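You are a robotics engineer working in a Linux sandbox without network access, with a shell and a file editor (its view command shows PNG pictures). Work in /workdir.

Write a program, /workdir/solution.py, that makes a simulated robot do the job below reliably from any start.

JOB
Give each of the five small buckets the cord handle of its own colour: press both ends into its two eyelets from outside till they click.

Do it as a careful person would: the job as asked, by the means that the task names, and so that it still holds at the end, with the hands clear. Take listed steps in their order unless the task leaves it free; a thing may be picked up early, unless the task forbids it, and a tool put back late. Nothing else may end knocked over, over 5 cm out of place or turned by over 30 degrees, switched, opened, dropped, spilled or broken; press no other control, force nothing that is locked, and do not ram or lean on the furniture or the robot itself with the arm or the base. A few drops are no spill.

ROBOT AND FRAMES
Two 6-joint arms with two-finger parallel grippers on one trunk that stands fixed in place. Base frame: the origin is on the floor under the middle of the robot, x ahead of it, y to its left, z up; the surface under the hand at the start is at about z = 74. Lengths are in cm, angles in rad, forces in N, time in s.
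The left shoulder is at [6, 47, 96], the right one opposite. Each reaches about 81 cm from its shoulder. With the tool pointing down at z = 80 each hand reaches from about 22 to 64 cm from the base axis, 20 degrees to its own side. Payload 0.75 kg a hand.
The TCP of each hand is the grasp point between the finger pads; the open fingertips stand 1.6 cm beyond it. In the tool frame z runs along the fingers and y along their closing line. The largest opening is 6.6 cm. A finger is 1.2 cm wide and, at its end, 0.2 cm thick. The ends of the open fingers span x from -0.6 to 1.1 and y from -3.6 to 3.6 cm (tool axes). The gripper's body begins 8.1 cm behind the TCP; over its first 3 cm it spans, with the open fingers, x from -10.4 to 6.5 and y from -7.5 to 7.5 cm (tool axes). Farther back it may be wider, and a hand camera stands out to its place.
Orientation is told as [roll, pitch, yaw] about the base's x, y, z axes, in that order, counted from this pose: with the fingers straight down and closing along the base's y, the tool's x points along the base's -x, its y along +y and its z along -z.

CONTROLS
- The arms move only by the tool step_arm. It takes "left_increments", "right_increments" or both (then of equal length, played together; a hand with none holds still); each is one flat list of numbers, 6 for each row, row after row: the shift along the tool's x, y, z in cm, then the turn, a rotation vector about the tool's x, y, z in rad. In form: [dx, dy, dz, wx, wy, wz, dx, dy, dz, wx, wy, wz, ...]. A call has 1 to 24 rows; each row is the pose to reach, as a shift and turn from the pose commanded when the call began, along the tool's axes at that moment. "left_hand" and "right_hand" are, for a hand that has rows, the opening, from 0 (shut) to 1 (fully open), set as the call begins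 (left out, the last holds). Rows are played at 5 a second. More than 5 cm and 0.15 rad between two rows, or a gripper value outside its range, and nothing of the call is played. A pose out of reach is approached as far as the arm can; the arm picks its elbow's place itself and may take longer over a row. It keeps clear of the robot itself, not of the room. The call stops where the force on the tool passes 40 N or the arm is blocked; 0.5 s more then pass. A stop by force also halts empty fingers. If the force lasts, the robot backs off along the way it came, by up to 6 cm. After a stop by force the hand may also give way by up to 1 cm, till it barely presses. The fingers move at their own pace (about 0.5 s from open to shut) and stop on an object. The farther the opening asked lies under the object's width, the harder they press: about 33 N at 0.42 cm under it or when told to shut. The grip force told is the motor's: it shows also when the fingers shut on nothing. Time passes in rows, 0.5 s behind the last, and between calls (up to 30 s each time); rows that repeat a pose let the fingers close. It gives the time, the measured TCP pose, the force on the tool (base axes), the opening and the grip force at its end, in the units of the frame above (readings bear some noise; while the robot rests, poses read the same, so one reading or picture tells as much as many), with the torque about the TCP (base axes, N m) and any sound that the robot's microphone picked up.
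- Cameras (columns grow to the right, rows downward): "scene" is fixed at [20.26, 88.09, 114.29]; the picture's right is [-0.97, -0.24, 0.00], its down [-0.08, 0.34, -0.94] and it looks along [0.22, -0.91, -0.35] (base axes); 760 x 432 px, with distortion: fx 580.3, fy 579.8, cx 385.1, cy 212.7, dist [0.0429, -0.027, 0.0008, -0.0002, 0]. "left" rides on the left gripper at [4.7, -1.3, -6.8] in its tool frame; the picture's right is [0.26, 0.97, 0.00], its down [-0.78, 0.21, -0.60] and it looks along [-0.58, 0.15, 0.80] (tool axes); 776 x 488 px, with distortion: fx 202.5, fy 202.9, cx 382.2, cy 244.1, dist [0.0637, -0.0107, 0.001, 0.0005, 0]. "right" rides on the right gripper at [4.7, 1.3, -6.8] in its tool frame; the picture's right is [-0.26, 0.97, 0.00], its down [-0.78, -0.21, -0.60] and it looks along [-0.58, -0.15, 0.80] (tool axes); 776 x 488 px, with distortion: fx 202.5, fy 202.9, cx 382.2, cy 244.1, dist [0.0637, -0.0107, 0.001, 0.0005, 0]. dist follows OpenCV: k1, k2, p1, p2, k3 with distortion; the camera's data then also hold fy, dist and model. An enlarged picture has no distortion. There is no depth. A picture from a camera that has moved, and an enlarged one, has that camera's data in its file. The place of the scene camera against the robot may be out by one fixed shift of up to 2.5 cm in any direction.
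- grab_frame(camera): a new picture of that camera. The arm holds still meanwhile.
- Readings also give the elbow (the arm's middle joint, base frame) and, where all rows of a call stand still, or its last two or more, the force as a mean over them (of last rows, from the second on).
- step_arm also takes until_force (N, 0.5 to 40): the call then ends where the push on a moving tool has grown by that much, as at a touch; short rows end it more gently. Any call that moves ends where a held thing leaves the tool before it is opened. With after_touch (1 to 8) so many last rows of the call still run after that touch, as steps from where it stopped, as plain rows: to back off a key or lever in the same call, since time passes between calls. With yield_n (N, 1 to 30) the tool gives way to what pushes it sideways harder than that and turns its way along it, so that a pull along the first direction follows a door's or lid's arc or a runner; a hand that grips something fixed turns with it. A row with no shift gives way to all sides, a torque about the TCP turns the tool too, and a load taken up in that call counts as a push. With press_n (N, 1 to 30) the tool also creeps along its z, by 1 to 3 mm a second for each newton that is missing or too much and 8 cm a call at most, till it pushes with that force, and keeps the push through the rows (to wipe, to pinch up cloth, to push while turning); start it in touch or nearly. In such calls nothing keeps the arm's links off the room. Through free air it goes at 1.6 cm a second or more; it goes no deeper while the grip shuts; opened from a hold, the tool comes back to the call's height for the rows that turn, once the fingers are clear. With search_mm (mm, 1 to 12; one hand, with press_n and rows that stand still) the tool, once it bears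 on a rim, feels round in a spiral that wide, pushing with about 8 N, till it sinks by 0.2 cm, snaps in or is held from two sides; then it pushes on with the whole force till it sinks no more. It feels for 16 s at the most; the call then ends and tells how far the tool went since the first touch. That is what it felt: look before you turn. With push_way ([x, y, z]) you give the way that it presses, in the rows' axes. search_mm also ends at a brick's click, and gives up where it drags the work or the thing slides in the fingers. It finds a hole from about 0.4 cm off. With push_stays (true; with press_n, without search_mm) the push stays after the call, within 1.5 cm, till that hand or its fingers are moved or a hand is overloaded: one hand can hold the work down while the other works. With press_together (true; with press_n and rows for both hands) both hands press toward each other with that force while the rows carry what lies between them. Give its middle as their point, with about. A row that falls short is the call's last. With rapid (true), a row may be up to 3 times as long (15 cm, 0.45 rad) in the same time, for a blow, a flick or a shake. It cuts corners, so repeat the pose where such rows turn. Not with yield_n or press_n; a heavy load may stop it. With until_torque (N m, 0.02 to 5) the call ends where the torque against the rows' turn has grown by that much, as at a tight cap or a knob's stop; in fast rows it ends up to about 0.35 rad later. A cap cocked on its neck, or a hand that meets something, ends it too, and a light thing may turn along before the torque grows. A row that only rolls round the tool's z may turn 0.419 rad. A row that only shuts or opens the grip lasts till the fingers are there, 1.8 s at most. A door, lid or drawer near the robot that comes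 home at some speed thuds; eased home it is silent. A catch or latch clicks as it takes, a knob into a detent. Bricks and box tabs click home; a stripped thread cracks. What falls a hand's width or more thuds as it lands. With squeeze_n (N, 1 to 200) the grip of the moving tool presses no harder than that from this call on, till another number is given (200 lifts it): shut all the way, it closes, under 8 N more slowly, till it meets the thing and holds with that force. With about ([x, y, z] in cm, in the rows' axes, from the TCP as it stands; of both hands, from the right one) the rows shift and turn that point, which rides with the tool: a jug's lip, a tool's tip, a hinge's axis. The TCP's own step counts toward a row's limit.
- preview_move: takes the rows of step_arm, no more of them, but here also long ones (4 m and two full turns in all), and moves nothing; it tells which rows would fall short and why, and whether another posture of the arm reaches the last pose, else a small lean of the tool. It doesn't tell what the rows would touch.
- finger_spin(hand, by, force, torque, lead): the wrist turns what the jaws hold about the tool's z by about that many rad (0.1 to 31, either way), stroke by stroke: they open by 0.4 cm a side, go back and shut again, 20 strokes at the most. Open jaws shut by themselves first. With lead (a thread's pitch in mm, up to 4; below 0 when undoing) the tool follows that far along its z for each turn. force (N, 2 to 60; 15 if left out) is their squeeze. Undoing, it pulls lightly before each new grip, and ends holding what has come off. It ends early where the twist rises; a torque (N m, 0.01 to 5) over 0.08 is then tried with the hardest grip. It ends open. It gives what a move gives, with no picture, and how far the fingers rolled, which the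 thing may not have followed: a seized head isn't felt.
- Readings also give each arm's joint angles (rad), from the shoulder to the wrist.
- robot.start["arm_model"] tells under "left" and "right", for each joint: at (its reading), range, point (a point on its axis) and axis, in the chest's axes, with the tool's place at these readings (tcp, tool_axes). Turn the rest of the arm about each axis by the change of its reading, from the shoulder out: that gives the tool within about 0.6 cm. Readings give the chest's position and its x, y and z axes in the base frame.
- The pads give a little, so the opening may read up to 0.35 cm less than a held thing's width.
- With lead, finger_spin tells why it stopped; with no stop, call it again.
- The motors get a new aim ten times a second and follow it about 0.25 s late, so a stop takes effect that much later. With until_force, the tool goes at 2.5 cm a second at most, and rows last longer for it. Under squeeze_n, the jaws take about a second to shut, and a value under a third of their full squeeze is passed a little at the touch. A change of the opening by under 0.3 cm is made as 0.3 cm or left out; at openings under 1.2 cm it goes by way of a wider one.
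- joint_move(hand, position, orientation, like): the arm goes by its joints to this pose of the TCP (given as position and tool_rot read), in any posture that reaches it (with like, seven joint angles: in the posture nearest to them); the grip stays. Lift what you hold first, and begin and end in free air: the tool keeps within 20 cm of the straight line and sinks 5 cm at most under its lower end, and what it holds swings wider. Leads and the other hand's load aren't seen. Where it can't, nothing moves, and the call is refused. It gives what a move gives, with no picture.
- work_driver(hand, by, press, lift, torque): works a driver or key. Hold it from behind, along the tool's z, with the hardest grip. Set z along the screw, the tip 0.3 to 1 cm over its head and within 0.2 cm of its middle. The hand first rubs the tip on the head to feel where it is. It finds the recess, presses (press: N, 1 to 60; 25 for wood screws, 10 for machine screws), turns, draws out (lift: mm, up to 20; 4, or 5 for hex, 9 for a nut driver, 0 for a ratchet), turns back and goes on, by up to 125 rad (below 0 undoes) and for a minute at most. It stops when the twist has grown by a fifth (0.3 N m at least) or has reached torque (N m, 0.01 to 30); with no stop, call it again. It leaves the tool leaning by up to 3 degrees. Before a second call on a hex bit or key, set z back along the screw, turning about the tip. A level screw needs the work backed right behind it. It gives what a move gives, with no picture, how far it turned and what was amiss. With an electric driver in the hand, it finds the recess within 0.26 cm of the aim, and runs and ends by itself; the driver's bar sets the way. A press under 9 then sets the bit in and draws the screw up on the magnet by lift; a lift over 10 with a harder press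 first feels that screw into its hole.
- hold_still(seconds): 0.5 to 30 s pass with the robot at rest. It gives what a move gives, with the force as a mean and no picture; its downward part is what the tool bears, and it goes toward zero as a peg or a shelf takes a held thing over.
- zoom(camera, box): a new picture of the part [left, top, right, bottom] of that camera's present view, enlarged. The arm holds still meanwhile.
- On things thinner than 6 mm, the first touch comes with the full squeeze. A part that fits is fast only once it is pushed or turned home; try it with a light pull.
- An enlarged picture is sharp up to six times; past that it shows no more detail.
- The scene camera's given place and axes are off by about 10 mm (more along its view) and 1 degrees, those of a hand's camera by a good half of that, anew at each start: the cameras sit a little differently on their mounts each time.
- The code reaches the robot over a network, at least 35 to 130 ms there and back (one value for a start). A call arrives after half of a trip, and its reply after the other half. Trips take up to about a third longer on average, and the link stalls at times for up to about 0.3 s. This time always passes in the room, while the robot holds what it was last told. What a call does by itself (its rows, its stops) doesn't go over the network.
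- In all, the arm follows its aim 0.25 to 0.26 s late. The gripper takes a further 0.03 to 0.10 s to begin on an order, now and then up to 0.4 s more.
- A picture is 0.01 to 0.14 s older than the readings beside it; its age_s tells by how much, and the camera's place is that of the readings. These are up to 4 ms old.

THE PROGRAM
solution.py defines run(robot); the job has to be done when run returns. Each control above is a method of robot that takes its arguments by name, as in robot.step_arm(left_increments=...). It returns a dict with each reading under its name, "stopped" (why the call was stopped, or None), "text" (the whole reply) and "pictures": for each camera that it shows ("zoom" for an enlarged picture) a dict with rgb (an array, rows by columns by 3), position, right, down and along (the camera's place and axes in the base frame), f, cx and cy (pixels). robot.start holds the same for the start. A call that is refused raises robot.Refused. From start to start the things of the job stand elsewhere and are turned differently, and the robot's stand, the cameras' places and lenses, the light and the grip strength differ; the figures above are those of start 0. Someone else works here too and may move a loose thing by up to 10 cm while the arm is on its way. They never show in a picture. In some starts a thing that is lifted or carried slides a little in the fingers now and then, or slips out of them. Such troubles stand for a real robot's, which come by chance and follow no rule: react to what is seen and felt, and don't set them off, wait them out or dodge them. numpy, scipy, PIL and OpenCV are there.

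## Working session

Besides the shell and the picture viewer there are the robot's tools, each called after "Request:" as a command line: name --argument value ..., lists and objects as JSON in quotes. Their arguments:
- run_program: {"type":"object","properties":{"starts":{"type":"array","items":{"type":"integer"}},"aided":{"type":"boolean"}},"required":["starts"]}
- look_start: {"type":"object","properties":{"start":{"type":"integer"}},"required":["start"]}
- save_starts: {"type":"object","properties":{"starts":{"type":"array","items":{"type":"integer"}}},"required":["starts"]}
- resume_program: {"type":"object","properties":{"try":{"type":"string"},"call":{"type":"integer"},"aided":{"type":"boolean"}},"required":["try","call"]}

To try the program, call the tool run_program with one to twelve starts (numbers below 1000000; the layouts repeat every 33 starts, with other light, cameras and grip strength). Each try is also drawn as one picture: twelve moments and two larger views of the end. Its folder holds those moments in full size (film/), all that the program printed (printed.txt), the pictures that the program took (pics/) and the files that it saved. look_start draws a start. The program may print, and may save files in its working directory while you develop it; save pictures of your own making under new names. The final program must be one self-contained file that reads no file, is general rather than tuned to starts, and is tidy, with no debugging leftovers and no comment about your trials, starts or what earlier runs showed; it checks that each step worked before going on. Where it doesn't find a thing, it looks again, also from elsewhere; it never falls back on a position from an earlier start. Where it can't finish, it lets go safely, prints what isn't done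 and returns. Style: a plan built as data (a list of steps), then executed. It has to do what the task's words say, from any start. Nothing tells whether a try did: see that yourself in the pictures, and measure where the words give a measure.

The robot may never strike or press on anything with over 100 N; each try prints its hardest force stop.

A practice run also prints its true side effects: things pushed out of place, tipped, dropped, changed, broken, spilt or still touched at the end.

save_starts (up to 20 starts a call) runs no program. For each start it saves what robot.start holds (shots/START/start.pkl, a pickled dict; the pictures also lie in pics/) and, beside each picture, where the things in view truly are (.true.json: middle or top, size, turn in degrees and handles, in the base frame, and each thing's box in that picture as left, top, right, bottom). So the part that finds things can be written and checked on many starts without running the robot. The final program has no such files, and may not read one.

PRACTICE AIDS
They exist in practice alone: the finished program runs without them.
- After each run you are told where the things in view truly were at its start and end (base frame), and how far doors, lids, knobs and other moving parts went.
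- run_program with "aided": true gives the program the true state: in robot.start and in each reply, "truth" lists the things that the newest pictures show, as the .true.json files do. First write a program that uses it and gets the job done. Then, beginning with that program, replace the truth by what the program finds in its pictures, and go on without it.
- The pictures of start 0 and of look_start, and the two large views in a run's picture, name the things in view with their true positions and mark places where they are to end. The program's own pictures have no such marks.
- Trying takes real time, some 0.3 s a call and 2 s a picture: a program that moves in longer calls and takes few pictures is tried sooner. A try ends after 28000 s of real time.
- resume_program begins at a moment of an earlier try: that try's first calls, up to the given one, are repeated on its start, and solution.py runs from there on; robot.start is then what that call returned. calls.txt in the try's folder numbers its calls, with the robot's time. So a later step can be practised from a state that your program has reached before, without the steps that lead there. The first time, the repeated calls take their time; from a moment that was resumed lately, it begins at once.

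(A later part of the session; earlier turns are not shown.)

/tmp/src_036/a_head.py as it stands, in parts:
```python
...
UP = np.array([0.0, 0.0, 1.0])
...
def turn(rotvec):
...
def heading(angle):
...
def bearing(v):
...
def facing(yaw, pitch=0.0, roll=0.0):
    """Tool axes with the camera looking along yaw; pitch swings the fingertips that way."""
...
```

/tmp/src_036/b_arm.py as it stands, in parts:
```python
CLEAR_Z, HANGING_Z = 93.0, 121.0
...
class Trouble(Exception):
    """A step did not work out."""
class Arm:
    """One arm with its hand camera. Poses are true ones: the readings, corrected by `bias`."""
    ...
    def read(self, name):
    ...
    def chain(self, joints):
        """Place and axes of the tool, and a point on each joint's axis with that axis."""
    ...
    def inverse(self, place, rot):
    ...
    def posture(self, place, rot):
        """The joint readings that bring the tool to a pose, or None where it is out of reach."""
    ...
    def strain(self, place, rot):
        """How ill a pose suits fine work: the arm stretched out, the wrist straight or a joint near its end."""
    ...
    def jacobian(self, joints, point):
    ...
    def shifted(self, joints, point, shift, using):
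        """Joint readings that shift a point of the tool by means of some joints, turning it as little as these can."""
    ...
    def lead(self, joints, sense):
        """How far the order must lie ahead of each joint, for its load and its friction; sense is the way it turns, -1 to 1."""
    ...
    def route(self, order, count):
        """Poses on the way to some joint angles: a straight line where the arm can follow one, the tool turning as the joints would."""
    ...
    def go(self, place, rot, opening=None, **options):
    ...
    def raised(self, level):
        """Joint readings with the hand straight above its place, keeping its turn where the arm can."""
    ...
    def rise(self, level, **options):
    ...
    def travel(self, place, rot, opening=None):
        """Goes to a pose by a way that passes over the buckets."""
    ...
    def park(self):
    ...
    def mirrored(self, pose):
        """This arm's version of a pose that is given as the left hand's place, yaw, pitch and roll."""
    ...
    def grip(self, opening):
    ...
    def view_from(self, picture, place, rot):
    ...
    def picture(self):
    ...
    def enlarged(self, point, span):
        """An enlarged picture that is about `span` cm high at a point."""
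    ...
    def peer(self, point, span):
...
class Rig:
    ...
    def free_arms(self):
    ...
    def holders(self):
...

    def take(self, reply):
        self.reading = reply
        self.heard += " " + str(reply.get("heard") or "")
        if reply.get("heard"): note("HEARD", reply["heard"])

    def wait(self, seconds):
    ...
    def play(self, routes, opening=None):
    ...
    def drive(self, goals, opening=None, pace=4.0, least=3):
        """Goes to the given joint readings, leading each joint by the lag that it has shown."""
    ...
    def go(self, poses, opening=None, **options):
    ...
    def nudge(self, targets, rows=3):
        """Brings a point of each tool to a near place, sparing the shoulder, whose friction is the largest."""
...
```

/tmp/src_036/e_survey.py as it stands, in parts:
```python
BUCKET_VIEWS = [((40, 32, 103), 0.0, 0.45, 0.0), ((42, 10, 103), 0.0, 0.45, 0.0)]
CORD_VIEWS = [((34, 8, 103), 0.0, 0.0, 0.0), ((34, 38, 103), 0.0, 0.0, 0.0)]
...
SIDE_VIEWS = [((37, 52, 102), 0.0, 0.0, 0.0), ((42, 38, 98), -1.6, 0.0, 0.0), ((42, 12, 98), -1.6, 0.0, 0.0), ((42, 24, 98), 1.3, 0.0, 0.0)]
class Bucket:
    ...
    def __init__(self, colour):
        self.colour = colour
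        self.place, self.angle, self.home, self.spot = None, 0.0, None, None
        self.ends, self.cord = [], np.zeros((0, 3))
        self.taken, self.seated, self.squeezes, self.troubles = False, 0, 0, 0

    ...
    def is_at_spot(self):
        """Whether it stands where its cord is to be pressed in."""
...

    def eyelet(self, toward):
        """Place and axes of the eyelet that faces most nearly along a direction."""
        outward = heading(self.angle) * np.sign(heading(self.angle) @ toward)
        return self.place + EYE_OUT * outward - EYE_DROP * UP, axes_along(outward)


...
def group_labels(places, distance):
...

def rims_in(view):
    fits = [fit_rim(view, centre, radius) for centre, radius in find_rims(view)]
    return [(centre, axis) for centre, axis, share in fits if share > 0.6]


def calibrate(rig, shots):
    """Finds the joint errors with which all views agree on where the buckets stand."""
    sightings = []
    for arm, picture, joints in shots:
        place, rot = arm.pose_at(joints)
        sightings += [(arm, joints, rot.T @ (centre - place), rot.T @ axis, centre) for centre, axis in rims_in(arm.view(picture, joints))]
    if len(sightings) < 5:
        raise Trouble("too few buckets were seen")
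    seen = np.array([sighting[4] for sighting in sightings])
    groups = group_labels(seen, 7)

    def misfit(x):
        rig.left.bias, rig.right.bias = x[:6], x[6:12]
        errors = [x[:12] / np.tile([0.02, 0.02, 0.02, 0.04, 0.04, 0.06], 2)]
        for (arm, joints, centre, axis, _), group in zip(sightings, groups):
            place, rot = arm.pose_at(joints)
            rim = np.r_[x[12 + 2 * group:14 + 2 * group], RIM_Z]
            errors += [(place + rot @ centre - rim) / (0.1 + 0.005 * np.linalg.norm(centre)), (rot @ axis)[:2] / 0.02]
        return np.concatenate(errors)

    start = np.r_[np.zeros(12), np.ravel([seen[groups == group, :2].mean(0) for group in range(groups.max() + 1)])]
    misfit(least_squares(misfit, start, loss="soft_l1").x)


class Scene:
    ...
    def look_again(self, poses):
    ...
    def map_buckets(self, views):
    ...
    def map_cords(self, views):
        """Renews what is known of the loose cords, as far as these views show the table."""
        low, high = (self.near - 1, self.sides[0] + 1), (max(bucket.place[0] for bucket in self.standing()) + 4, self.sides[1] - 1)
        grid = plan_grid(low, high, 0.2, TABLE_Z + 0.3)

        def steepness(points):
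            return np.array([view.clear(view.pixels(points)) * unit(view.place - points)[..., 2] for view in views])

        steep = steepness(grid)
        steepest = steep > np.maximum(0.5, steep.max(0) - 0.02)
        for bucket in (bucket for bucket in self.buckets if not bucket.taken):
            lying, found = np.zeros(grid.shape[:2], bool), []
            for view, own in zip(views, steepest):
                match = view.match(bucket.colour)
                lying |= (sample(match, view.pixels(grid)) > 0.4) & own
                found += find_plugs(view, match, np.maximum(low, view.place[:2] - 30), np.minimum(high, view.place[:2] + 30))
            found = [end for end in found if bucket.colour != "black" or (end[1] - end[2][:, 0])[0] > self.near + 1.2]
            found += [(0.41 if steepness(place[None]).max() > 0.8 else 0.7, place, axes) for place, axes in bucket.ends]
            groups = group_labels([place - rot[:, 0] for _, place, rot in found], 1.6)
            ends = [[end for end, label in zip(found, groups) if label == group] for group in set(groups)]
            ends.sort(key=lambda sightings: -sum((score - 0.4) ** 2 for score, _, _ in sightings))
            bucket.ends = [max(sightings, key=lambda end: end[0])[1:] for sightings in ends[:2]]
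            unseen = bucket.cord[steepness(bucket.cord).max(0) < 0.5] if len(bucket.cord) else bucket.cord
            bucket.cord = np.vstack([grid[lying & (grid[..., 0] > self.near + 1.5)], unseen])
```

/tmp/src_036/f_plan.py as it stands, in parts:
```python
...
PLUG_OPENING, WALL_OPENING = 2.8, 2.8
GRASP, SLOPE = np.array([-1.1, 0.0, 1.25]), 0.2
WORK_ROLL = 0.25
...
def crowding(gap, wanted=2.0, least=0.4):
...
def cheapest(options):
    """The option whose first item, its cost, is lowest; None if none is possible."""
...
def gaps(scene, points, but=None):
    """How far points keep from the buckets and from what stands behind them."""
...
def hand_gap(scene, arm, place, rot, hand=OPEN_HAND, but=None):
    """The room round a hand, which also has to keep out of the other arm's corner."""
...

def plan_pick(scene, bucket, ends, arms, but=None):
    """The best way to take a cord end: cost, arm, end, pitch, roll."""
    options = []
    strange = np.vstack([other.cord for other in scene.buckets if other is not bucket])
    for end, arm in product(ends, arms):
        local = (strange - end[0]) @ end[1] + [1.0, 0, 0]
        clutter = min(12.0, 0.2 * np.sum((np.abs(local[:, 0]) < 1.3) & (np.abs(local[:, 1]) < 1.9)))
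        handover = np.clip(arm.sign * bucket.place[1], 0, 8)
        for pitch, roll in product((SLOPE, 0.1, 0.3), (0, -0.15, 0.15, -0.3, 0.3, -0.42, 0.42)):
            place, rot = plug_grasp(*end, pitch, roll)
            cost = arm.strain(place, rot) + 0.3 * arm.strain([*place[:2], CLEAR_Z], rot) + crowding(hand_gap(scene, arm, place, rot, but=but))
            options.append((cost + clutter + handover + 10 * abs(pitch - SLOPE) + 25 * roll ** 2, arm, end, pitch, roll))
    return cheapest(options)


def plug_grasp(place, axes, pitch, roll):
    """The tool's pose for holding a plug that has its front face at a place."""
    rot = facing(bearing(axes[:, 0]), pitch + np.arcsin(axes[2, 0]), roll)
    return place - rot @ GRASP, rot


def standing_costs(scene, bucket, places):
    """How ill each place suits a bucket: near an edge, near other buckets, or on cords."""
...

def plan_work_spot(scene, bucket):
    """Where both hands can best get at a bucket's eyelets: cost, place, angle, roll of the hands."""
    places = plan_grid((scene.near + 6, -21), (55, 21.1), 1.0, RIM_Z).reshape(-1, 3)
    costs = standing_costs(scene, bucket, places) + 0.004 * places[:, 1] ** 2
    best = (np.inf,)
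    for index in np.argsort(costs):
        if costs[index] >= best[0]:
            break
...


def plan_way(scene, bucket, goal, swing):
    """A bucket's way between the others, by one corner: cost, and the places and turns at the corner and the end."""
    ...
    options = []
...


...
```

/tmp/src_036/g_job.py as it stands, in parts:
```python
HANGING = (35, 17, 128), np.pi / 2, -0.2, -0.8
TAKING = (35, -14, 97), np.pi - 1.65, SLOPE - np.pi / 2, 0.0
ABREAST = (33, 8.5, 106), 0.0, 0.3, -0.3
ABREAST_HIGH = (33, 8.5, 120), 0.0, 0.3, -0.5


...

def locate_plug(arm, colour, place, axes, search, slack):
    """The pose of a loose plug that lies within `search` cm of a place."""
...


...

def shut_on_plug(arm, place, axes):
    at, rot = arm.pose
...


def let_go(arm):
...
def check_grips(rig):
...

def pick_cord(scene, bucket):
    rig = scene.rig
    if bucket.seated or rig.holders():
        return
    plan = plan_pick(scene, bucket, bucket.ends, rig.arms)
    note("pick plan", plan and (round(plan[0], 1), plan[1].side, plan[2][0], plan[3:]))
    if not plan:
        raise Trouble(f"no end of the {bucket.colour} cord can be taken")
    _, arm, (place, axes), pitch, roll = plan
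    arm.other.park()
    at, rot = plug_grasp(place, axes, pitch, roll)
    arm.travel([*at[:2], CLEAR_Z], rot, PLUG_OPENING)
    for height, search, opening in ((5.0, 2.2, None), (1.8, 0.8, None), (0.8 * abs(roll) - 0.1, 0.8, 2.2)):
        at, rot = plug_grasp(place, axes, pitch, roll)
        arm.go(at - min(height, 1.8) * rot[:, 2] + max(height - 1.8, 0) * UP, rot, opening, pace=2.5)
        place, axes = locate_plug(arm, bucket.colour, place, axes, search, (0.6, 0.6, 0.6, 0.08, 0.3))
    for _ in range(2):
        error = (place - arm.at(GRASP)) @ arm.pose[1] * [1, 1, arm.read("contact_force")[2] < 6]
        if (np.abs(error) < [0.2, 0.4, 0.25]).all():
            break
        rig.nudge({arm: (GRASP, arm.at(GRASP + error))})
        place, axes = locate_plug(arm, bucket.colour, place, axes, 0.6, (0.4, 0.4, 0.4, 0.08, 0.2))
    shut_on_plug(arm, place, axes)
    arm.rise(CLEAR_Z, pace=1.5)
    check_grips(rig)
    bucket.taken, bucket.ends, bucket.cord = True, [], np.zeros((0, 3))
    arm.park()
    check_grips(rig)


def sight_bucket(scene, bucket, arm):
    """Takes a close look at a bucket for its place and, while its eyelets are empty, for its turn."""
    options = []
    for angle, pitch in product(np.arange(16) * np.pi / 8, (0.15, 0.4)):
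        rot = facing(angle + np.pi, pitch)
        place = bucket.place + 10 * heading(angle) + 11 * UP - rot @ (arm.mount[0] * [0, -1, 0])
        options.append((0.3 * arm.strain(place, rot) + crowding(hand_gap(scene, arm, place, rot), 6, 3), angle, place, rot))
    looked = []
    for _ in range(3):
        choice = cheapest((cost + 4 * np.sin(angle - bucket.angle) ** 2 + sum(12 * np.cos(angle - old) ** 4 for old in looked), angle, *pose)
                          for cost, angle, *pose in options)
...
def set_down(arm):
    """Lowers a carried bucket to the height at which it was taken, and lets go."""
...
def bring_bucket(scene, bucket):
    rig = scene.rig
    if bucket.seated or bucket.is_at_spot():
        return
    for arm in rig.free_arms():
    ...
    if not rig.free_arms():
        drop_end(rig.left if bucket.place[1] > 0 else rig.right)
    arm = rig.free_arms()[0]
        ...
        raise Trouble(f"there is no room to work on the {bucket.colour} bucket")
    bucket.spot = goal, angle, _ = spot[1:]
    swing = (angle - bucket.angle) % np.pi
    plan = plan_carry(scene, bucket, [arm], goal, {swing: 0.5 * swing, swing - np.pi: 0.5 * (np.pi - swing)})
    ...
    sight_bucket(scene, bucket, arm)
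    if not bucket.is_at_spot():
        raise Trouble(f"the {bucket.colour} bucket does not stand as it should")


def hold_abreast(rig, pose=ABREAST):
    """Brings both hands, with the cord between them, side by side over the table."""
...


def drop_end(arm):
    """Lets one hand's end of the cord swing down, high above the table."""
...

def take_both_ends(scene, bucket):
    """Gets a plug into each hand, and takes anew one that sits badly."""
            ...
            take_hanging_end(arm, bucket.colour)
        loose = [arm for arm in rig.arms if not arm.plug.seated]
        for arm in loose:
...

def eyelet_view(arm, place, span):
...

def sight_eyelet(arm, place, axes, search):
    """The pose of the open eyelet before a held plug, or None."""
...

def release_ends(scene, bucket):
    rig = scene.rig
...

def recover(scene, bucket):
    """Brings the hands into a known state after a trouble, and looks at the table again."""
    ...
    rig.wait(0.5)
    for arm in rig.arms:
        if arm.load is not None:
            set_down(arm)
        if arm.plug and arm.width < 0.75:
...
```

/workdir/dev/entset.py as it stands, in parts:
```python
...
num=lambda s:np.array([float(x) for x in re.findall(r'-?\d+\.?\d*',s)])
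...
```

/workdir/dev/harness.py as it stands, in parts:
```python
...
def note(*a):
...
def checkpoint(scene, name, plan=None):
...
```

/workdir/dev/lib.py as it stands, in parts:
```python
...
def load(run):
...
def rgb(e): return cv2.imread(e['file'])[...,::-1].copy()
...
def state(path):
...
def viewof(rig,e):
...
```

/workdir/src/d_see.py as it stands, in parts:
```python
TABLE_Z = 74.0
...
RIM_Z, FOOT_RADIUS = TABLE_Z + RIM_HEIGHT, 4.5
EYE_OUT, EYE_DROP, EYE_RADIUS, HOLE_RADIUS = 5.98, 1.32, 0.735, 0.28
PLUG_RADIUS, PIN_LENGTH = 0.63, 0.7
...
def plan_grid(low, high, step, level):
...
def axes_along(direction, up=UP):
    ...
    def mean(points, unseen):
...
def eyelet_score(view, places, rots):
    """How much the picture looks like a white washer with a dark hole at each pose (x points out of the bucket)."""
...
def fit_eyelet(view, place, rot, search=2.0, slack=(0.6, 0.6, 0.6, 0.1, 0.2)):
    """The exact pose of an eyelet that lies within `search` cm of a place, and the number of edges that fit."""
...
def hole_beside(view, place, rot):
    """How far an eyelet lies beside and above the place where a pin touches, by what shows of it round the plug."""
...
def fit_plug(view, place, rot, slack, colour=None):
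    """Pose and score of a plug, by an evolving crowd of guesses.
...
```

View /workdir/dev/m.jpg

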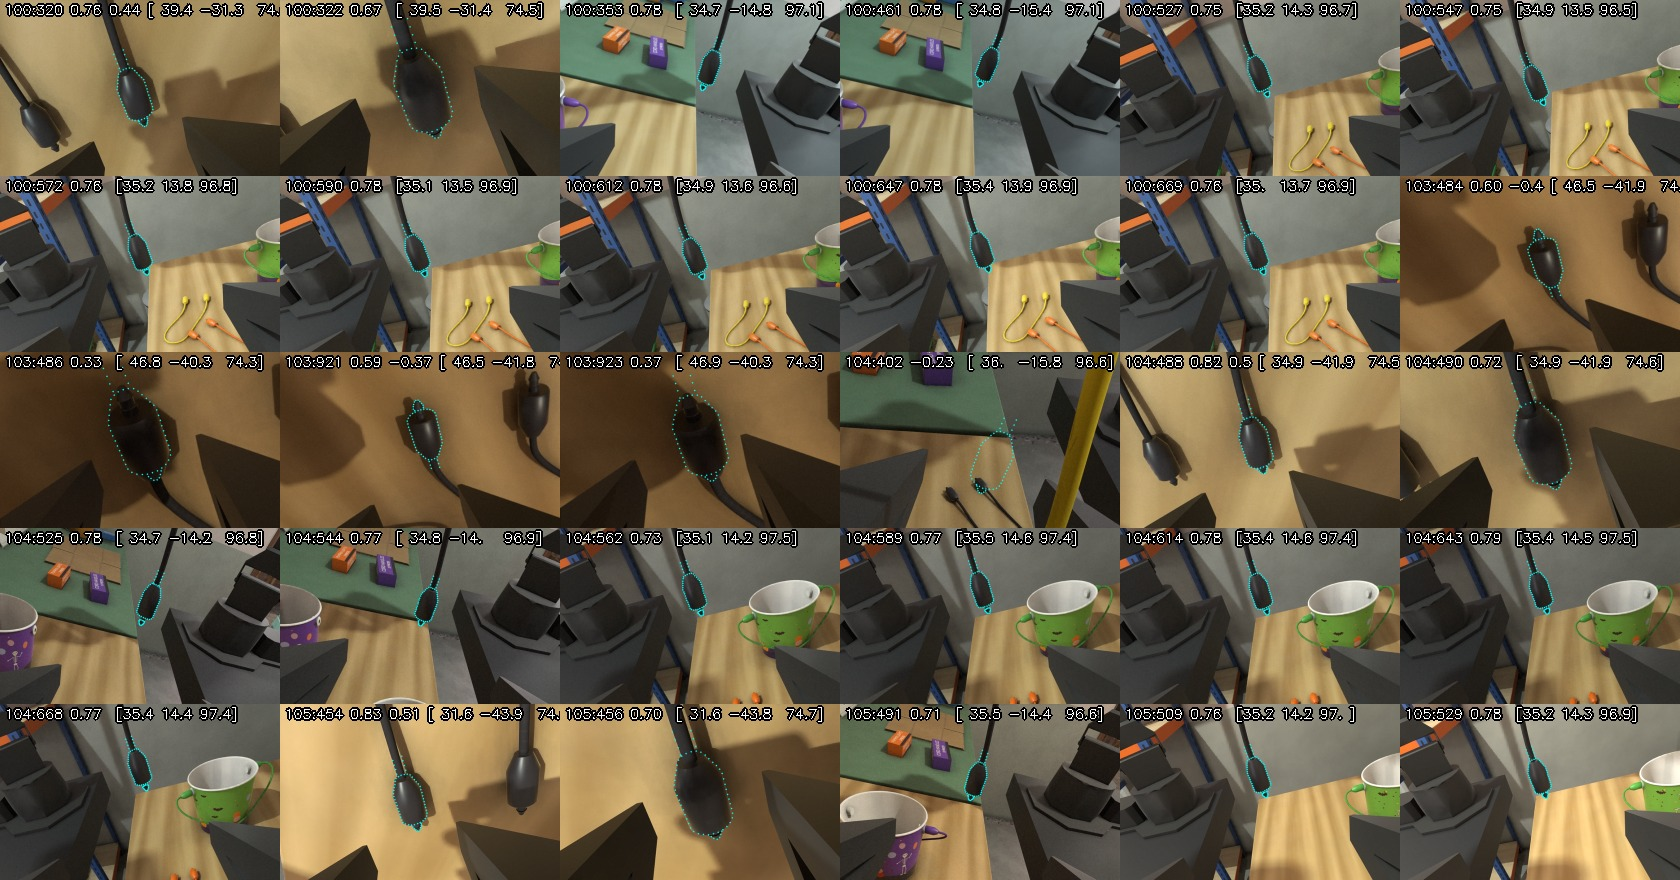

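```bash
cd /workdir; python3 - <<'E'
def sub(f,a,b,new):
    s=open(f).read(); i=s.index(a); j=s.index(b,i) if b else len(s); open(f,'w').write(s[:i]+new+s[j:])
def rep(f,a,b):
    s=open(f).read(); assert s.count(a)==1,(a,s.count(a)); open(f,'w').write(s.replace(a,b))
open('dev/ed.py','w').write('''def sub(f,a,b,new):
    s=open(f).read(); i=s.index(a); j=s.index(b,i) if b else len(s); open(f,'w').write(s[:i]+new+s[j:])
def rep(f,a,b):
    s=open(f).read(); assert s.count(a)==1,(a,s.count(a)); open(f,'w').write(s.replace(a,b))
A,B,C,D,E,F,G=['/workdir/src/'+n+'.py' for n in 'a_head b_arm c_view d_see e_survey f_plan g_job'.split()]
''')
G='src/g_job.py';F='src/f_plan.py';E='src/e_survey.py'
sub(G,'def locate_plug(','def shut_on_plug(','''def locate_plug(arm, colour, place, axes, slack):
    """The pose of a loose plug that is expected at a place, give or take some slack."""
    view = arm.peer(place - axes[:, 0], 3.0 + 4 * slack[0])
    guesses = [(place, axes)] + [(place - 2 * axes[:, 0], axes * [-1, -1, 1])] * (slack is LYING_SLACK)
    place, axes, score = max((fit_plug(view, *guess, slack, colour) for guess in guesses), key=lambda fit: fit[2])
    note("plug", round(score, 2), 0, place, axes[:, 0], "in hand", (place - arm.pose[0]) @ arm.pose[1], axes[:, 0] @ arm.pose[1])
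    if score < 0.42:
        raise Trouble(f"the {colour} cord's end is not where it was")
    return np.maximum(place, [-np.inf, -np.inf, TABLE_Z + 0.1]), axes


def measure_plug(arm):
    """Looks how the plug sits in the fingers now; it may have slid or pivoted."""
    plug = arm.plug
    view = arm.view_from(arm.enlarged(arm.at(plug.place + [0.4, 0, 0]), 4.2), np.zeros(3), np.eye(3))
    place, rot, score = fit_plug(view, plug.place, plug.rot, (0.08, 0.04, 0.08, 0.05, 0.04))
    for slope in (-0.5, -0.25, 0.0, 0.2, 0.45) if score < 0.58 else ():
        axes = axes_along([-np.cos(slope), 0, np.sin(slope)], -UP)
        fit = fit_plug(view, np.array([0, 0, 1.1]) + 1.1 * axes[:, 0], axes, (0.3, 0.04, 0.25, 0.12, 0.04))
        if fit[2] - 0.06 > score:
            place, rot, score = fit[0], fit[1], fit[2] - 0.06
    plug.place, plug.rot = place, rot
    note("held", arm.side, arm.plug.place, arm.plug.rot[:, 0], round(score, 2), "fault", round(arm.plug.fault, 2))


''')
rep(G,"ABREAST_HIGH = (33, 8.5, 120), 0.0, 0.3, -0.5\n","""LYING_SLACK = (1.2, 1.2, 0.25, 0.06, 0.2)
HANGING_SLACK = (2.0, 2.0, 1.3, 0.12, 0.15)
NEAR_SLACK = (0.45, 0.45, 0.35, 0.06, 0.1)
""")
sub(G,'def pick_cord(','def sight_bucket(','''def pick_cord(scene, bucket):
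    """Takes up the cord by one end: a loose one from the table, or the one that sits in the bucket already."""
    rig = scene.rig
    if bucket.seated == 2 or rig.holders():
        return
    plan = plan_pick(scene, bucket)
    note("pick plan", plan and (round(plan[0], 1), plan[1].side, plan[2][0], plan[3:]))
    if not plan:
        raise Trouble(f"the {bucket.colour} bucket or a free end of its cord was not found")
    _, arm, end, pitch, roll = plan
    place, axes = end
    arm.other.park()
    at, rot = plug_grasp(place, axes, pitch, roll)
    arm.travel([*at[:2], CLEAR_Z], rot, PLUG_OPENING)
    scene.map_buckets([arm.view(arm.picture())])
    for height, slack, opening in ((5.0, LYING_SLACK, None), (1.8, NEAR_SLACK, None), (0.8 * abs(roll) - 0.1, NEAR_SLACK, 2.2)):
        at, rot = plug_grasp(place, axes, pitch, roll)
        if hand_gap(scene, arm, at, rot, but=bucket if bucket.seated else None) < -0.6:
            raise Trouble(f"a bucket stands too near the {bucket.colour} cord's end")
        arm.go(at - min(height, 1.8) * rot[:, 2] + max(height - 1.8, 0) * UP, rot, opening, pace=2.5)
        place, axes = locate_plug(arm, bucket.colour, place, axes, slack)
        if axes[:, 0] @ end[1][:, 0] < 0:
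            bucket.close_seen.append((place, axes))
            raise Trouble(f"the {bucket.colour} cord's end points the other way")
    for _ in range(2):
        error = (place - arm.at(GRASP)) @ arm.pose[1] * [1, 1, arm.read("contact_force")[2] < 6]
        if (np.abs(error) < [0.2, 0.4, 0.25]).all():
            break
        rig.nudge({arm: (GRASP, arm.at(GRASP + error))})
        place, axes = locate_plug(arm, bucket.colour, place, axes, NEAR_SLACK)
    shut_on_plug(arm, place, axes)
    arm.plug.seated = bool(bucket.seated)
    arm.rise(CLEAR_Z, pace=1.5)
    check_grips(rig)
    bucket.taken, bucket.ends, bucket.close_seen, bucket.cord = True, [], [], np.zeros((0, 3))
    arm.park()
    check_grips(rig)


''')
rep(G,"    if bucket.seated or bucket.is_at_spot():\n","    if bucket.seated or stands_ready(scene, bucket):\n")
rep(G,"    bucket.spot = goal, angle, _ = spot[1:]\n","    _, goal, angle, bucket.roll = spot\n")
rep(G,"""    if not bucket.is_at_spot():
        raise Trouble(f"the {bucket.colour} bucket does not""","""    bucket.allowance = press_cost(scene, bucket, goal, angle, bucket.roll) + 6
    if not stands_ready(scene, bucket):
        raise Trouble(f"the {bucket.colour} bucket does not""")
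sub(G,'def hold_abreast(','def take_both_ends(','''def hold_abreast(rig):
    """Brings both hands, with the cord between them, side by side over the table."""
    low = {arm: arm.raised(CLEAR_Z + 6) for arm in rig.arms if arm.pose[0][2] < CLEAR_Z}
    if low:
        rig.drive(low, pace=2.0)
    rig.go({arm: arm.mirrored(ABREAST) for arm in rig.arms}, pace=2.5)


def leave_end_hanging(arm):
    """Takes one hand's end of the cord to where it would hang, and lets go of it."""
    place, rot = arm.mirrored(TAKING)
    hold_abreast(arm.rig)
    arm.rig.go({arm: (place - rot @ GRASP + 1.5 * UP, rot), arm.other: arm.other.mirrored(HANGING)}, pace=2.5)
    let_go(arm)
    arm.go(place - 10 * rot[:, 2], rot, Arm.WIDE, pace=2.0)


def take_hanging_end(arm, colour):
    rig = arm.rig
    place, rot = arm.mirrored(TAKING)
    arm.rise(place[2] + 1)
    rig.go({arm: (place - 10 * rot[:, 2], rot), arm.other: arm.other.mirrored(HANGING)}, pace=3.0)
    arm.grip(Arm.WIDE)
    rig.wait(2.5)
    check_grips(rig)
    place, axes = locate_plug(arm, colour, place, axes_along(-UP, rot[:, 2]), HANGING_SLACK)
    for back in (3.5, 0.0):
        rot = axes_along(-axes[:, 0], rot[:, 2]) @ turn([0, -SLOPE, 0])
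        arm.go(place - rot @ (GRASP + [0, 0, back - 0.1]), rot, 3.4, least=5)
        place, axes = locate_plug(arm, colour, place, axes, np.multiply(NEAR_SLACK, 1 + back / 4))
    for _ in range(3):
        if (np.abs((place - arm.at(GRASP - [0, 0, 0.1])) @ arm.pose[1]) < [0.16, 0.4, 0.2]).all():
            break
        rig.nudge({arm: (GRASP - [0, 0, 0.1], place)})
        place, axes = locate_plug(arm, colour, place, axes, NEAR_SLACK)
    shut_on_plug(arm, place, axes)
    hold_abreast(rig)
    check_grips(rig)


''')
s=open(G).read().replace('drop_end(','leave_end_hanging(').replace("[arm for arm in rig.arms if not arm.plug.seated]","rig.loose_holders()"); open(G,'w').write(s)
rep('src/b_arm.py',"    def take(self, reply):","    def loose_holders(self):\n        return [arm for arm in self.holders() if not arm.plug.seated]\n\n    def take(self, reply):")
sub(G,'def sight_eyelet(','def release_ends(','''def sight_eyelets(arms, eyes, search, least=0.35):
    """Renews the pose of the open eyelet that each hand expects. Returns the hands that see none."""
    blind = []
    for arm in arms:
        view = eyelet_view(arm, eyes[arm][0], 3.0 + 1.8 * search)
        slack = (0.3 * min(search, 2) + 0.05,) * 3 + (0.05 if search > 2 else 0.003, 0.02 + 0.06 * search)
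        place, axes, edges = fit_eyelet(view, *eyes[arm], search, slack)
        note("eyelet", arm.side, place, axes[:, 0], edges, round(eyelet_score(view, place[None], axes)[0], 2), "rel", (place - arm.at(arm.plug.tip)) @ axes)
        if edges >= 15 and eyelet_score(view, place[None], axes)[0] > least:
            eyes[arm] = place, axes_along(axes[:, 0])
        else:
            blind.append(arm)
    return blind


def pin_pose(arm, eye, roll, offset=(0, 0, 0)):
    """The tool's pose with its pin in line with an eyelet, at some offset in the eyelet's axes."""
    place, axes = eye
    rot = plug_grasp(place, -axes, np.clip(arm.plug.slope, 0.0, 0.45), roll)[1]
    return place + axes @ offset - rot @ arm.plug.tip, rot


def come_round(arms, eyes, roll, back, height):
    """Takes each loose pin to the robot's side of its eyelet, so that the cord hangs clear of the bucket."""
    offsets = {arm: [-PIN_LENGTH, 0, max(2 * (height - 8), 0.25)] if arm.plug.seated else [1.4, arm.sign * back, height] for arm in arms}
    arms[0].rig.go({arm: pin_pose(arm, eyes[arm], roll, offsets[arm]) for arm in arms}, pace=2.0)
    check_grips(arms[0].rig)


def follow_bucket(scene, bucket, eyes):
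    """Notes where the bucket has got to, which must still suit both hands."""
    if not bucket.seated:
        (left, left_axes), (right, right_axes) = (eyes[arm] for arm in scene.rig.arms)
        bucket.stands_at((left + right) / 2)
        bucket.angle = bearing(left_axes[:, 0] - right_axes[:, 0])
        if not stands_ready(scene, bucket):
            raise Trouble(f"the {bucket.colour} bucket has slid from its place")


def find_eyelets(scene, bucket, eyes):
    """Each hand looks for its eyelet over the edge of its fingers; the one tells where the other must be."""
    blind = arms = scene.rig.loose_holders()
    for height, search in ((8.0, 2.4), (11.0, 4.0)):
        if blind:
            come_round(arms, eyes, bucket.roll, 7.0, height)
            blind = sight_eyelets(blind, eyes, search, 0.5)
        if len(blind) == 1 and len(arms) == 2:
            place, axes = eyes[blind[0].other]
            eyes[blind[0]] = place - 2 * EYE_OUT * axes[:, 0], axes * [-1, -1, 1]
        follow_bucket(scene, bucket, eyes)
    if blind:
        bucket.allowance = None
        raise Trouble(f"an eyelet of the {bucket.colour} bucket was not found")
    come_round(arms, eyes, bucket.roll, 6.5, 1.5)


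def line_up(arm, eye, roll, gap):
    """Joint readings with the pin before an eyelet, from which it goes in straight while the shoulder rests."""
    joints = arm.posture(*pin_pose(arm, eye, roll))
    if joints is None:
        raise Trouble(f"the {arm.side} hand cannot reach its eyelet")
    return arm.shifted(joints, arm.plug.tip, gap * eye[1][:, 0], Arm.WITHOUT_SHOULDER)


def before(eye, gap):
    """The place to aim a pin at; it is a hair above the eyelet's middle, as the hand sinks when it pushes."""
    return eye[0] + eye[1] @ [gap, 0, 0.04]


def pin_offset(arm, eye, gap=0.0):
    return (arm.at(arm.plug.tip) - before(eye, gap)) @ eye[1]


def aim_pins(rig, eyes, roll):
    """Brings each loose pin close before its hole. Tells whether the holes stayed in sight."""
    arms = rig.loose_holders()
    for _ in range(2):
        rig.drive({arm: line_up(arm, eyes[arm], roll, 1.4) for arm in arms}, pace=1.0, least=5)
        if sight_eyelets(arms, eyes, 1.0):
            return False
        if all(np.linalg.norm(pin_offset(arm, eyes[arm], 1.4)) < 0.7 for arm in arms):
            break
    for arm in arms:
        measure_plug(arm)
        if arm.plug.fault > 1.2:
            raise Trouble(f"the plug has shifted in the {arm.side} hand")
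    for gap in (1.1, 0.85, 0.45, 0.25, 0.25, 0.25, 0.25, 0.25):
        astray = [arm for arm in arms if (np.abs(pin_offset(arm, eyes[arm], gap)) > [0.1, 0.07, 0.07]).any()]
        if astray:
            rig.nudge({arm: (arm.plug.tip, before(eyes[arm], gap)) for arm in astray})
        if gap == 0.85:
            sight_eyelets(arms, eyes, 0.3)
    return True


def enter_holes(rig, eyes):
    """Sets the loose pins in and tells by how much each misses. Two go in at one stroke, or they would fling the light bucket aside."""
    arms, routes, misses = rig.loose_holders(), {}, {}
    mode = int(_tm.time() * 1000) % 2 + 1 if len(arms) == 2 else 0; was = [pin_offset(arm, eyes[arm]) for arm in arms]
    for arm in arms:
        way = arm.shifted(arm.joints, arm.plug.tip, before(eyes[arm], -0.35) - arm.at(arm.plug.tip), Arm.WITHOUT_SHOULDER) - arm.joints
        start = arm.joints + arm.trim + arm.lead(arm.joints, 0.8 * np.tanh(way / 0.003))
        routes[arm] = [arm.chain(start + part * way)[:2] for part in ((0.2, 0.5, 0.8, 1.2), (1.8, 1, 1), (2.6, 1, 1))[mode]]
    rig.play(routes)
    for arm in arms:
        tip = arm.at(arm.plug.tip)
        misses[arm] = np.linalg.norm(hole_beside(eyelet_view(arm, tip, 4.0), tip, eyes[arm][1]))
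    note("ENTER", mode, [round(float(misses[arm]), 2) for arm in arms], was, [pin_offset(arm, eyes[arm]) for arm in arms])
    return misses


def squeeze(rig, eyes, most, clicks):
    """Presses the plugs toward each other with growing force till so many have clicked, then eases off."""
    base = {arm: arm.inverse(*arm.aim) for arm in rig.arms}
    lean = {arm: -arm.GIVE * (eyes[arm][1][:, 0] @ arm.jacobian(arm.joints, arm.plug.tip)[:3]) for arm in rig.arms}
    for force in (7, 12, *range(15, most + 1, 2)):
        rig.play({arm: arm.route(base[arm] + force * lean[arm], 3) for arm in rig.arms})
        note("squeeze", force, [(pin_offset(arm, eyes[arm]).round(2), (arm.read("contact_force") @ eyes[arm][1]).round()) for arm in rig.arms])
        if rig.heard.count("snap") >= clicks or sum(pin_offset(arm, eyes[arm])[0] for arm in rig.arms) < -2.2:
            break
    rig.play({arm: arm.route(base[arm] + 4 * lean[arm], 4) for arm in rig.arms})


def back_off(rig, eyes, distance):
    """Draws the loose plugs back by this much in all. Tells how far they gave."""
    arms, was = rig.loose_holders(), sum(pin_offset(arm, eyes[arm])[0] for arm in rig.arms)
    rig.nudge({arm: (arm.plug.tip, arm.at(arm.plug.tip) + eyes[arm][1] @ [distance / len(arms), 0, 0.05]) for arm in arms}, rows=5)
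    note("BACK", distance, round(was, 2), round(sum(pin_offset(arm, eyes[arm])[0] for arm in rig.arms) - was, 2))
    return sum(pin_offset(arm, eyes[arm])[0] for arm in rig.arms) - was


def press_once(rig, bucket, eyes):
    """One go at the holes. A plug counts as home when it has clicked and stays in under a light pull."""
    arms, rig.heard = rig.loose_holders(), ""
    misses = enter_holes(rig, eyes)
    inside = sum(miss < 0.19 for miss in misses.values())
    if "snap" in rig.heard or inside and max(misses.values()) < 0.7:
        squeeze(rig, eyes, min(19 + 2 * bucket.squeezes, 25), max(inside, 1))
        bucket.squeezes += "snap" not in rig.heard
        note("RESULT", bucket.colour, rig.heard.count("snap"))
    if "snap" not in rig.heard:
        back_off(rig, eyes, 1.6 * len(arms))
    elif back_off(rig, eyes, 1.0) < 0.55:
        bucket.seated = 2
    else:
        back_off(rig, eyes, 0.6)
        for arm in arms:
            eyes[arm] = arm.at(arm.plug.tip) - 1.4 * eyes[arm][1][:, 0], eyes[arm][1]
        if len(arms) == 2:
            fast = min(sight_eyelets(arms, eyes, 1.2) or arms, key=misses.get)
            fast.plug.seated, bucket.seated, bucket.angle = True, 1, bearing(eyes[fast][1][:, 0])
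            eyes[fast] = fast.at(fast.plug.place), eyes[fast][1]
            note("FAST", fast.side)


def press_ends_in(scene, bucket):
    rig = scene.rig
    if bucket.seated == 2:
        return
    eyes = {arm: bucket.eyelet([0, arm.sign, 0]) for arm in rig.arms}
    come_round(rig.arms, eyes, bucket.roll, 6.0, 15.0)
    if bucket.seated:
        come_round(rig.arms, eyes, bucket.roll, 7.0, 8.0)
    find_eyelets(scene, bucket, eyes)
    for _ in range(10):
        if aim_pins(rig, eyes, bucket.roll):
            press_once(rig, bucket, eyes)
        if bucket.seated == 2:
            return
        check_grips(rig)
        if sight_eyelets(rig.loose_holders(), eyes, 1.2, 0.55):
            find_eyelets(scene, bucket, eyes)
        follow_bucket(scene, bucket, eyes)
    raise Trouble(f"the {bucket.colour} cord's pins keep missing the holes")


''')
rep(G,"""        loose = rig.loose_holders()
        for arm in loose:
            measure_plug(arm)
        worst = max(loose, key""","""        for arm in rig.arms:
            measure_plug(arm)
        worst = max(rig.loose_holders(), key""")
sub(G,'def recover(',None,'''def lay_down(scene, bucket):
    """Lowers what the hands hold to a free part of the table, and lets go."""
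    rig = scene.rig
    if len(rig.holders()) == 2:
        leave_end_hanging(rig.loose_holders()[0])
    for arm in rig.holders():
        arm.other.park()
        places = plan_grid((scene.near + 6, -21), (45, 21.1), 1.0, RIM_Z).reshape(-1, 3)
        centre = places[standing_costs(scene, bucket if arm.plug.seated else None, places).argmin()]
        rot = facing(-arm.sign * np.pi / 2, SLOPE)
        if arm.plug.seated:
            bucket.place, bucket.angle = centre, arm.sign * np.pi / 2
        for aside, height in ((7.3, 30), (7.3, 0.2)) if arm.plug.seated else ((0, 35), (0, 20), (5, -8)):
            arm.go(centre + [0, arm.sign * aside, height], rot, pace=2.0)
    release_ends(scene, bucket)


def recover(scene, bucket):
    """Brings the hands into a known state after a trouble, and looks at the table again."""
    rig = scene.rig
    rig.wait(0.5)
    for arm in rig.arms:
        if arm.load is not None:
            set_down(arm)
        if arm.plug and arm.width < 0.75:
            let_go(arm)
    if bucket.seated == 2 or bucket.seated and rig.holders() == rig.loose_holders():
        release_ends(scene, bucket)
    if len(rig.holders()) == 2:
        hold_abreast(rig)
    else:
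        bucket.taken = bool(rig.holders() or bucket.seated)
        for arm in rig.free_arms() + rig.holders():
            arm.park()
        scene.look_again(BUCKET_VIEWS + CORD_VIEWS + (SIDE_VIEWS if bucket.troubles > 1 else []))


STEPS = [pick_cord, bring_bucket, take_both_ends, press_ends_in, release_ends, put_back]
MOST_TROUBLES = 6


def make_plan(scene):
    """All steps for each bucket, beginning with the cords that are easiest to get at."""
    def difficulty(bucket):
        plan = plan_pick(scene, bucket)
        return plan[0] + 0.2 * abs(plan[2][0][1]) if plan else np.inf

    return [(step, bucket) for bucket in sorted(scene.buckets, key=difficulty) for step in STEPS]


def mend_plan(scene, plan, bucket):
    """The plan after a trouble: this bucket's steps again, at once or after the others', or none if it is given up."""
    others = [entry for entry in plan if entry[1] is not bucket]
    again = [(step, bucket) for step in STEPS]
    if bucket.troubles > MOST_TROUBLES + 2:
        return []
    if bucket.troubles > MOST_TROUBLES:
        return [(recover, bucket), (lay_down, bucket)] + others
    if scene.rig.holders() or bucket.troubles % 2:
        return [(recover, bucket)] + again + others
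    return [(recover, bucket)] + others + again


def execute(scene, plan):
    while plan:
        step, bucket = plan.pop(0)
        checkpoint(scene, bucket.colour + "_" + step.__name__, [(step, bucket)] + plan)
        try:
            step(scene, bucket)
        except (Trouble, scene.rig.robot.Refused) as trouble:
            note("TROUBLE", bucket.colour, step.__name__, trouble)
            bucket.troubles += 1
            plan = mend_plan(scene, plan, bucket)
''')
sub(F,'def plan_pick(','def plug_grasp(','''def plan_pick(scene, bucket):
    """The best way to take an end of a bucket's cord: cost, arm, end, pitch, roll."""
    if bucket.place is None:
        return None
    options, ends, but = [], bucket.ends, None
    if bucket.seated:
        place, axes = bucket.eyelet(heading(bucket.angle))
        ends, but = [(place, axes * [-1, -1, 1])], bucket
    strange = np.vstack([other.cord for other in scene.buckets if other is not bucket])
    for end, arm in product(ends, scene.rig.arms):
        local = (strange - end[0]) @ end[1] + [1.0, 0, 0]
        clutter = min(12.0, 0.2 * np.sum((np.abs(local) < [1.3, 1.9, 3.0]).all(1)))
        handover = np.clip(arm.sign * bucket.place[1], 0, 8)
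        for pitch, roll in product((SLOPE, 0.1, 0.3), (0, -0.15, 0.15, -0.3, 0.3, -0.42, 0.42)):
            place, rot = plug_grasp(*end, pitch, roll)
            cost = arm.strain(place, rot) + 0.1 * sum(arm.strain([*place[:2], level], rot) for level in np.linspace(CLEAR_Z, place[2] + 5, 3))
            cost += crowding(hand_gap(scene, arm, place, rot, but=but))
            options.append((cost + clutter + handover + 10 * abs(pitch - SLOPE) + 25 * roll ** 2, arm, end, pitch, roll))
    return cheapest(options)


''')
sub(F,'def plan_work_spot(','def plan_way(','''def press_cost(scene, bucket, centre, angle, roll):
    """How ill a bucket's place and turn suit the two hands at its eyelets."""
    cost = 0.0
    for arm in scene.rig.arms:
        outward = arm.sign * heading(angle % np.pi)
        place, rot = plug_grasp(centre + EYE_OUT * outward - EYE_DROP * UP, axes_along(-outward), SLOPE, roll)
        cost += arm.strain(place, rot) + max(abs(outward[0]) - 0.5, 0) ** 2 * 150
        if np.isfinite(cost):
            loop = place + np.array([3.5 * outward, 6 * outward]) - UP
            cost += crowding(min(hand_gap(scene, arm, place + 2 * outward, rot, but=bucket), gaps(scene, loop, bucket).min()))
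    return cost


def stands_ready(scene, bucket):
    """Whether a bucket has been brought and still stands fit for pressing."""
    if bucket.allowance: note("ready?", bucket.place, bucket.angle, press_cost(scene, bucket, bucket.place, bucket.angle, bucket.roll), bucket.allowance)
    return bool(bucket.allowance) and bucket.place[0] > scene.near + FOOT_RADIUS and (
        press_cost(scene, bucket, bucket.place, bucket.angle, bucket.roll) < bucket.allowance)


def plan_work_spot(scene, bucket):
    """Where both hands can best get at a bucket's eyelets: cost, place, angle, roll of the hands."""
    places = plan_grid((scene.near + 6, -21), (55, 21.1), 1.0, RIM_Z).reshape(-1, 3)
    costs = standing_costs(scene, bucket, places) + 0.004 * places[:, 1] ** 2
    best = (np.inf,)
    for index in np.argsort(costs):
        for skew, roll in product((0, -0.3, 0.3), (-WORK_ROLL, WORK_ROLL)):
            cost, pose = costs[index] + 15 * skew ** 2, (places[index], np.pi / 2 + skew, roll)
            if cost < best[0]:
                best = cheapest([best, (cost + press_cost(scene, bucket, *pose), *pose)]) or best
    return cheapest([best])


''')
sub(E,"        self.place, self.angle, self.home, self.spot","    def eyelet(",'''        self.place, self.angle, self.home = None, 0.0, None
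        self.roll, self.allowance = 0.0, None
        self.ends, self.close_seen, self.cord = [], [], np.zeros((0, 3))
        self.taken, self.seated, self.squeezes, self.troubles = False, 0, 0, 0

    def stands_at(self, place):
        self.place = np.r_[place[:2], RIM_Z]

''')
rep(E,"""            unseen = bucket.cord[""","""            bucket.ends = [next((close for close in bucket.close_seen[::-1] if np.linalg.norm(plug_middle(*close) - plug_middle(*end)) < 1.2
                                 and abs(close[1][:, 0] @ end[1][:, 0]) > 0.9), end) for end in bucket.ends]
            unseen = bucket.cord[""")
rep(E,"group_labels([place - rot[:, 0] for _, place, rot in found], 1.6)","group_labels([plug_middle(*end[1:]) for end in found], 1.6)")
rep(E,"(end[1] - end[2][:, 0])[0]","plug_middle(*end[1:])[0]")
rep(E,"def rims_in(","def plug_middle(place, axes):\n    return place - axes[:, 0]\n\n\ndef rims_in(")
rep(E,'''    misfit(least_squares(misfit, start, loss="soft_l1").x)''','''    misfit(least_squares(misfit, least_squares(misfit, start, loss="soft_l1").x, loss="cauchy", f_scale=1.5).x)''')
E
cat > dev/t24.py <<'E'
from entset import *
import time
R=[]
for run in ['036_start105','036_start104']:
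    d=load(run); P={e['i']:e for e in d['pics']}; rig=state(run+'/*.state').rig
    for l in [l for l in open(f'../runs/{run}/log.txt') if ' held ' in l][::4]:
        v=num(l); e=P[int(v[0])]; _,arm=viewof(rig,e); view=arm.view_from(dict(e['pic'],rgb=rgb(e)),np.zeros(3),np.eye(3))
        p,r,s=fit_plug(view,v[1:4]+[.05,0,-.05],axes_along(v[4:7],-UP),(0.08, 0.04, 0.08, 0.05, 0.04)); R.append([*(p-v[1:4]),*(r[:,0]-v[4:7]),s-v[7]])
print(np.mean(R,0),np.std(R,0))
E
cd dev; OMP_NUM_THREADS=1 python3 t24.py; cd ..; dev/lg.sh 036_start99 1078 1084 1
```

```text
[ 0.013  0.    -0.022  0.    -0.     0.002  0.005] [0.012 0.005 0.016 0.001 0.001 0.004 0.022]
[1078] to right [49.8 -31.8 83.9] err [-0.15 0.11 0.18] F [0.2 0.1 2.4] w 0.15
[1080] to right [50.4 -32.5 87.7] err [-0.11 -0.02 0.11] F [1. 0.6 -2.] w 2.86
[1081] to right [50.3 -32.5 93.] err [-0.22 0.01 0.2] F [0.8 -0.4 -2.2] w 2.86
[1082] to right [35.7 -29.5 95.6] err [-0.14 0.02 0.19] F [3.5 1.7 0.1] w 6.6
[1083] sight purple [44.07 -33.08 84.39] [0.00 -0. 1.] 1.0 eye 0.26 2.64
[1083] STATE black_pick_cord cpu 103 t 1424.5
[1083] pick plan 12.0, 'right', [27.99, -31.25, 74.63], 0.2, 0.3
[1084] to right [28.1 -29.9 93.] err [-0.1 0.06 0.12] F [2.1 3.9 0.1] w 2.81
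[1084] TROUBLE black pick_cord the right hand cannot reach [27.6 -29.4 80.5]
[1084] STATE black_recover cpu 103 t 1427.6
```

```bash
cd /workdir/dev; cat > t25.py <<'E'
from lib import *
for n in (868,1083):
    sc=state(f'036_start99/{n}_*.state'); b=sc.buckets[4]; arm=sc.rig.right
    print([(x.colour,x.place[:2].round(1),x.seated,round(x.angle,1)) for x in sc.buckets],[ (e[0].round(1),e[1][:,0].round(2)) for e in b.ends])
    for roll in (-.3,-.15,0,.15,.3):
        p,r=plug_grasp(*b.ends[0],.2,roll); print(roll,[round(arm.strain([*p[:2],z],r),1) for z in(p[2],81,87,93)],round(hand_gap(sc,arm,p,r),2),arm.inverse(p,r))
    p=plan_pick(sc,b); print(p[0],p[2][0],p[3:])
print(arm.limits.T)
E
python3 t25.py
```

```text
[('green', array([46.1, 38.2]), 2, 3.3), ('yellow', array([ 56.2, -15.9]), 2, 0.0), ('orange', array([52.1,  3. ]), 2, 3.2), ('purple', array([ 44.6, -34.1]), 0, 0.0), ('black', array([51. , 17.7]), 0, 0.0)] [(array([ 27.9, -31.3,  74.6]), array([-0.26, -0.97,  0.  ])), (array([ 32.5, -32.7,  74.6]), array([-0.26, -0.97,  0.  ]))]
-0.3 [0.0, 0.0, 0.0, 0.0] 0.08 [0.584 0.482 2.106 0.108 0.905 2.304]
-0.15 [0.0, 0.0, 0.0, 0.0] 1.6 [ 0.652  0.427  2.184 -0.008  0.78   2.475]
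0 [2.7, 1.9, 1.3, 0.9] 3.31 [ 0.73   0.387  2.254 -0.175  0.676  2.708]
0.15 [inf, 8.9, 5.9, 4.1] 4.78 [ 0.817  0.368  2.314 -0.401  0.607  3.012]
0.3 [6.5, inf, inf, 10.5] 6.36 [ 0.91   0.371  2.361 -0.666  0.59  -2.918]
0.8936479329744512 [ 27.915 -31.263  74.63 ] (0.2, -0.15)
[('green', array([46.1, 38.2]), 2, 3.3), ('yellow', array([ 55.8, -15.9]), 2, 0.0), ('orange', array([52.4,  3.2]), 2, 3.2), ('purple', array([ 44.1, -33.1]), 2, 2.8), ('black', array([51. , 17.7]), 0, 0.0)] [(array([ 28. , -31.3,  74.6]), array([-0.26, -0.97,  0.  ])), (array([ 32.5, -32.6,  74.6]), array([-0.26, -0.97,  0.  ]))]
-0.3 [0.0, 0.0, 0.0, 0.0] -1.09 [0.582 0.484 2.104 0.108 0.906 2.303]
-0.15 [0.0, 0.0, 0.0, 0.0] -0.88 [ 0.65   0.428  2.181 -0.008  0.782  2.474]
0 [2.7, 1.8, 1.3, 0.9] -0.13 [ 0.728  0.389  2.251 -0.175  0.677  2.707]
0.15 [inf, 8.8, 5.8, 4.0] 1.27 [ 0.815  0.369  2.311 -0.401  0.608  3.01 ]
0.3 [6.6, inf, inf, 10.4] 2.83 [ 0.908  0.372  2.359 -0.666  0.591 -2.921]Traceback (most recent call last):
  File "/workdir/dev/t25.py", line 7, in <module>
    p=plan_pick(sc,b); print(p[0],p[2][0],p[3:])
                             ~^^^
TypeError: 'NoneType' object is not subscriptable
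```

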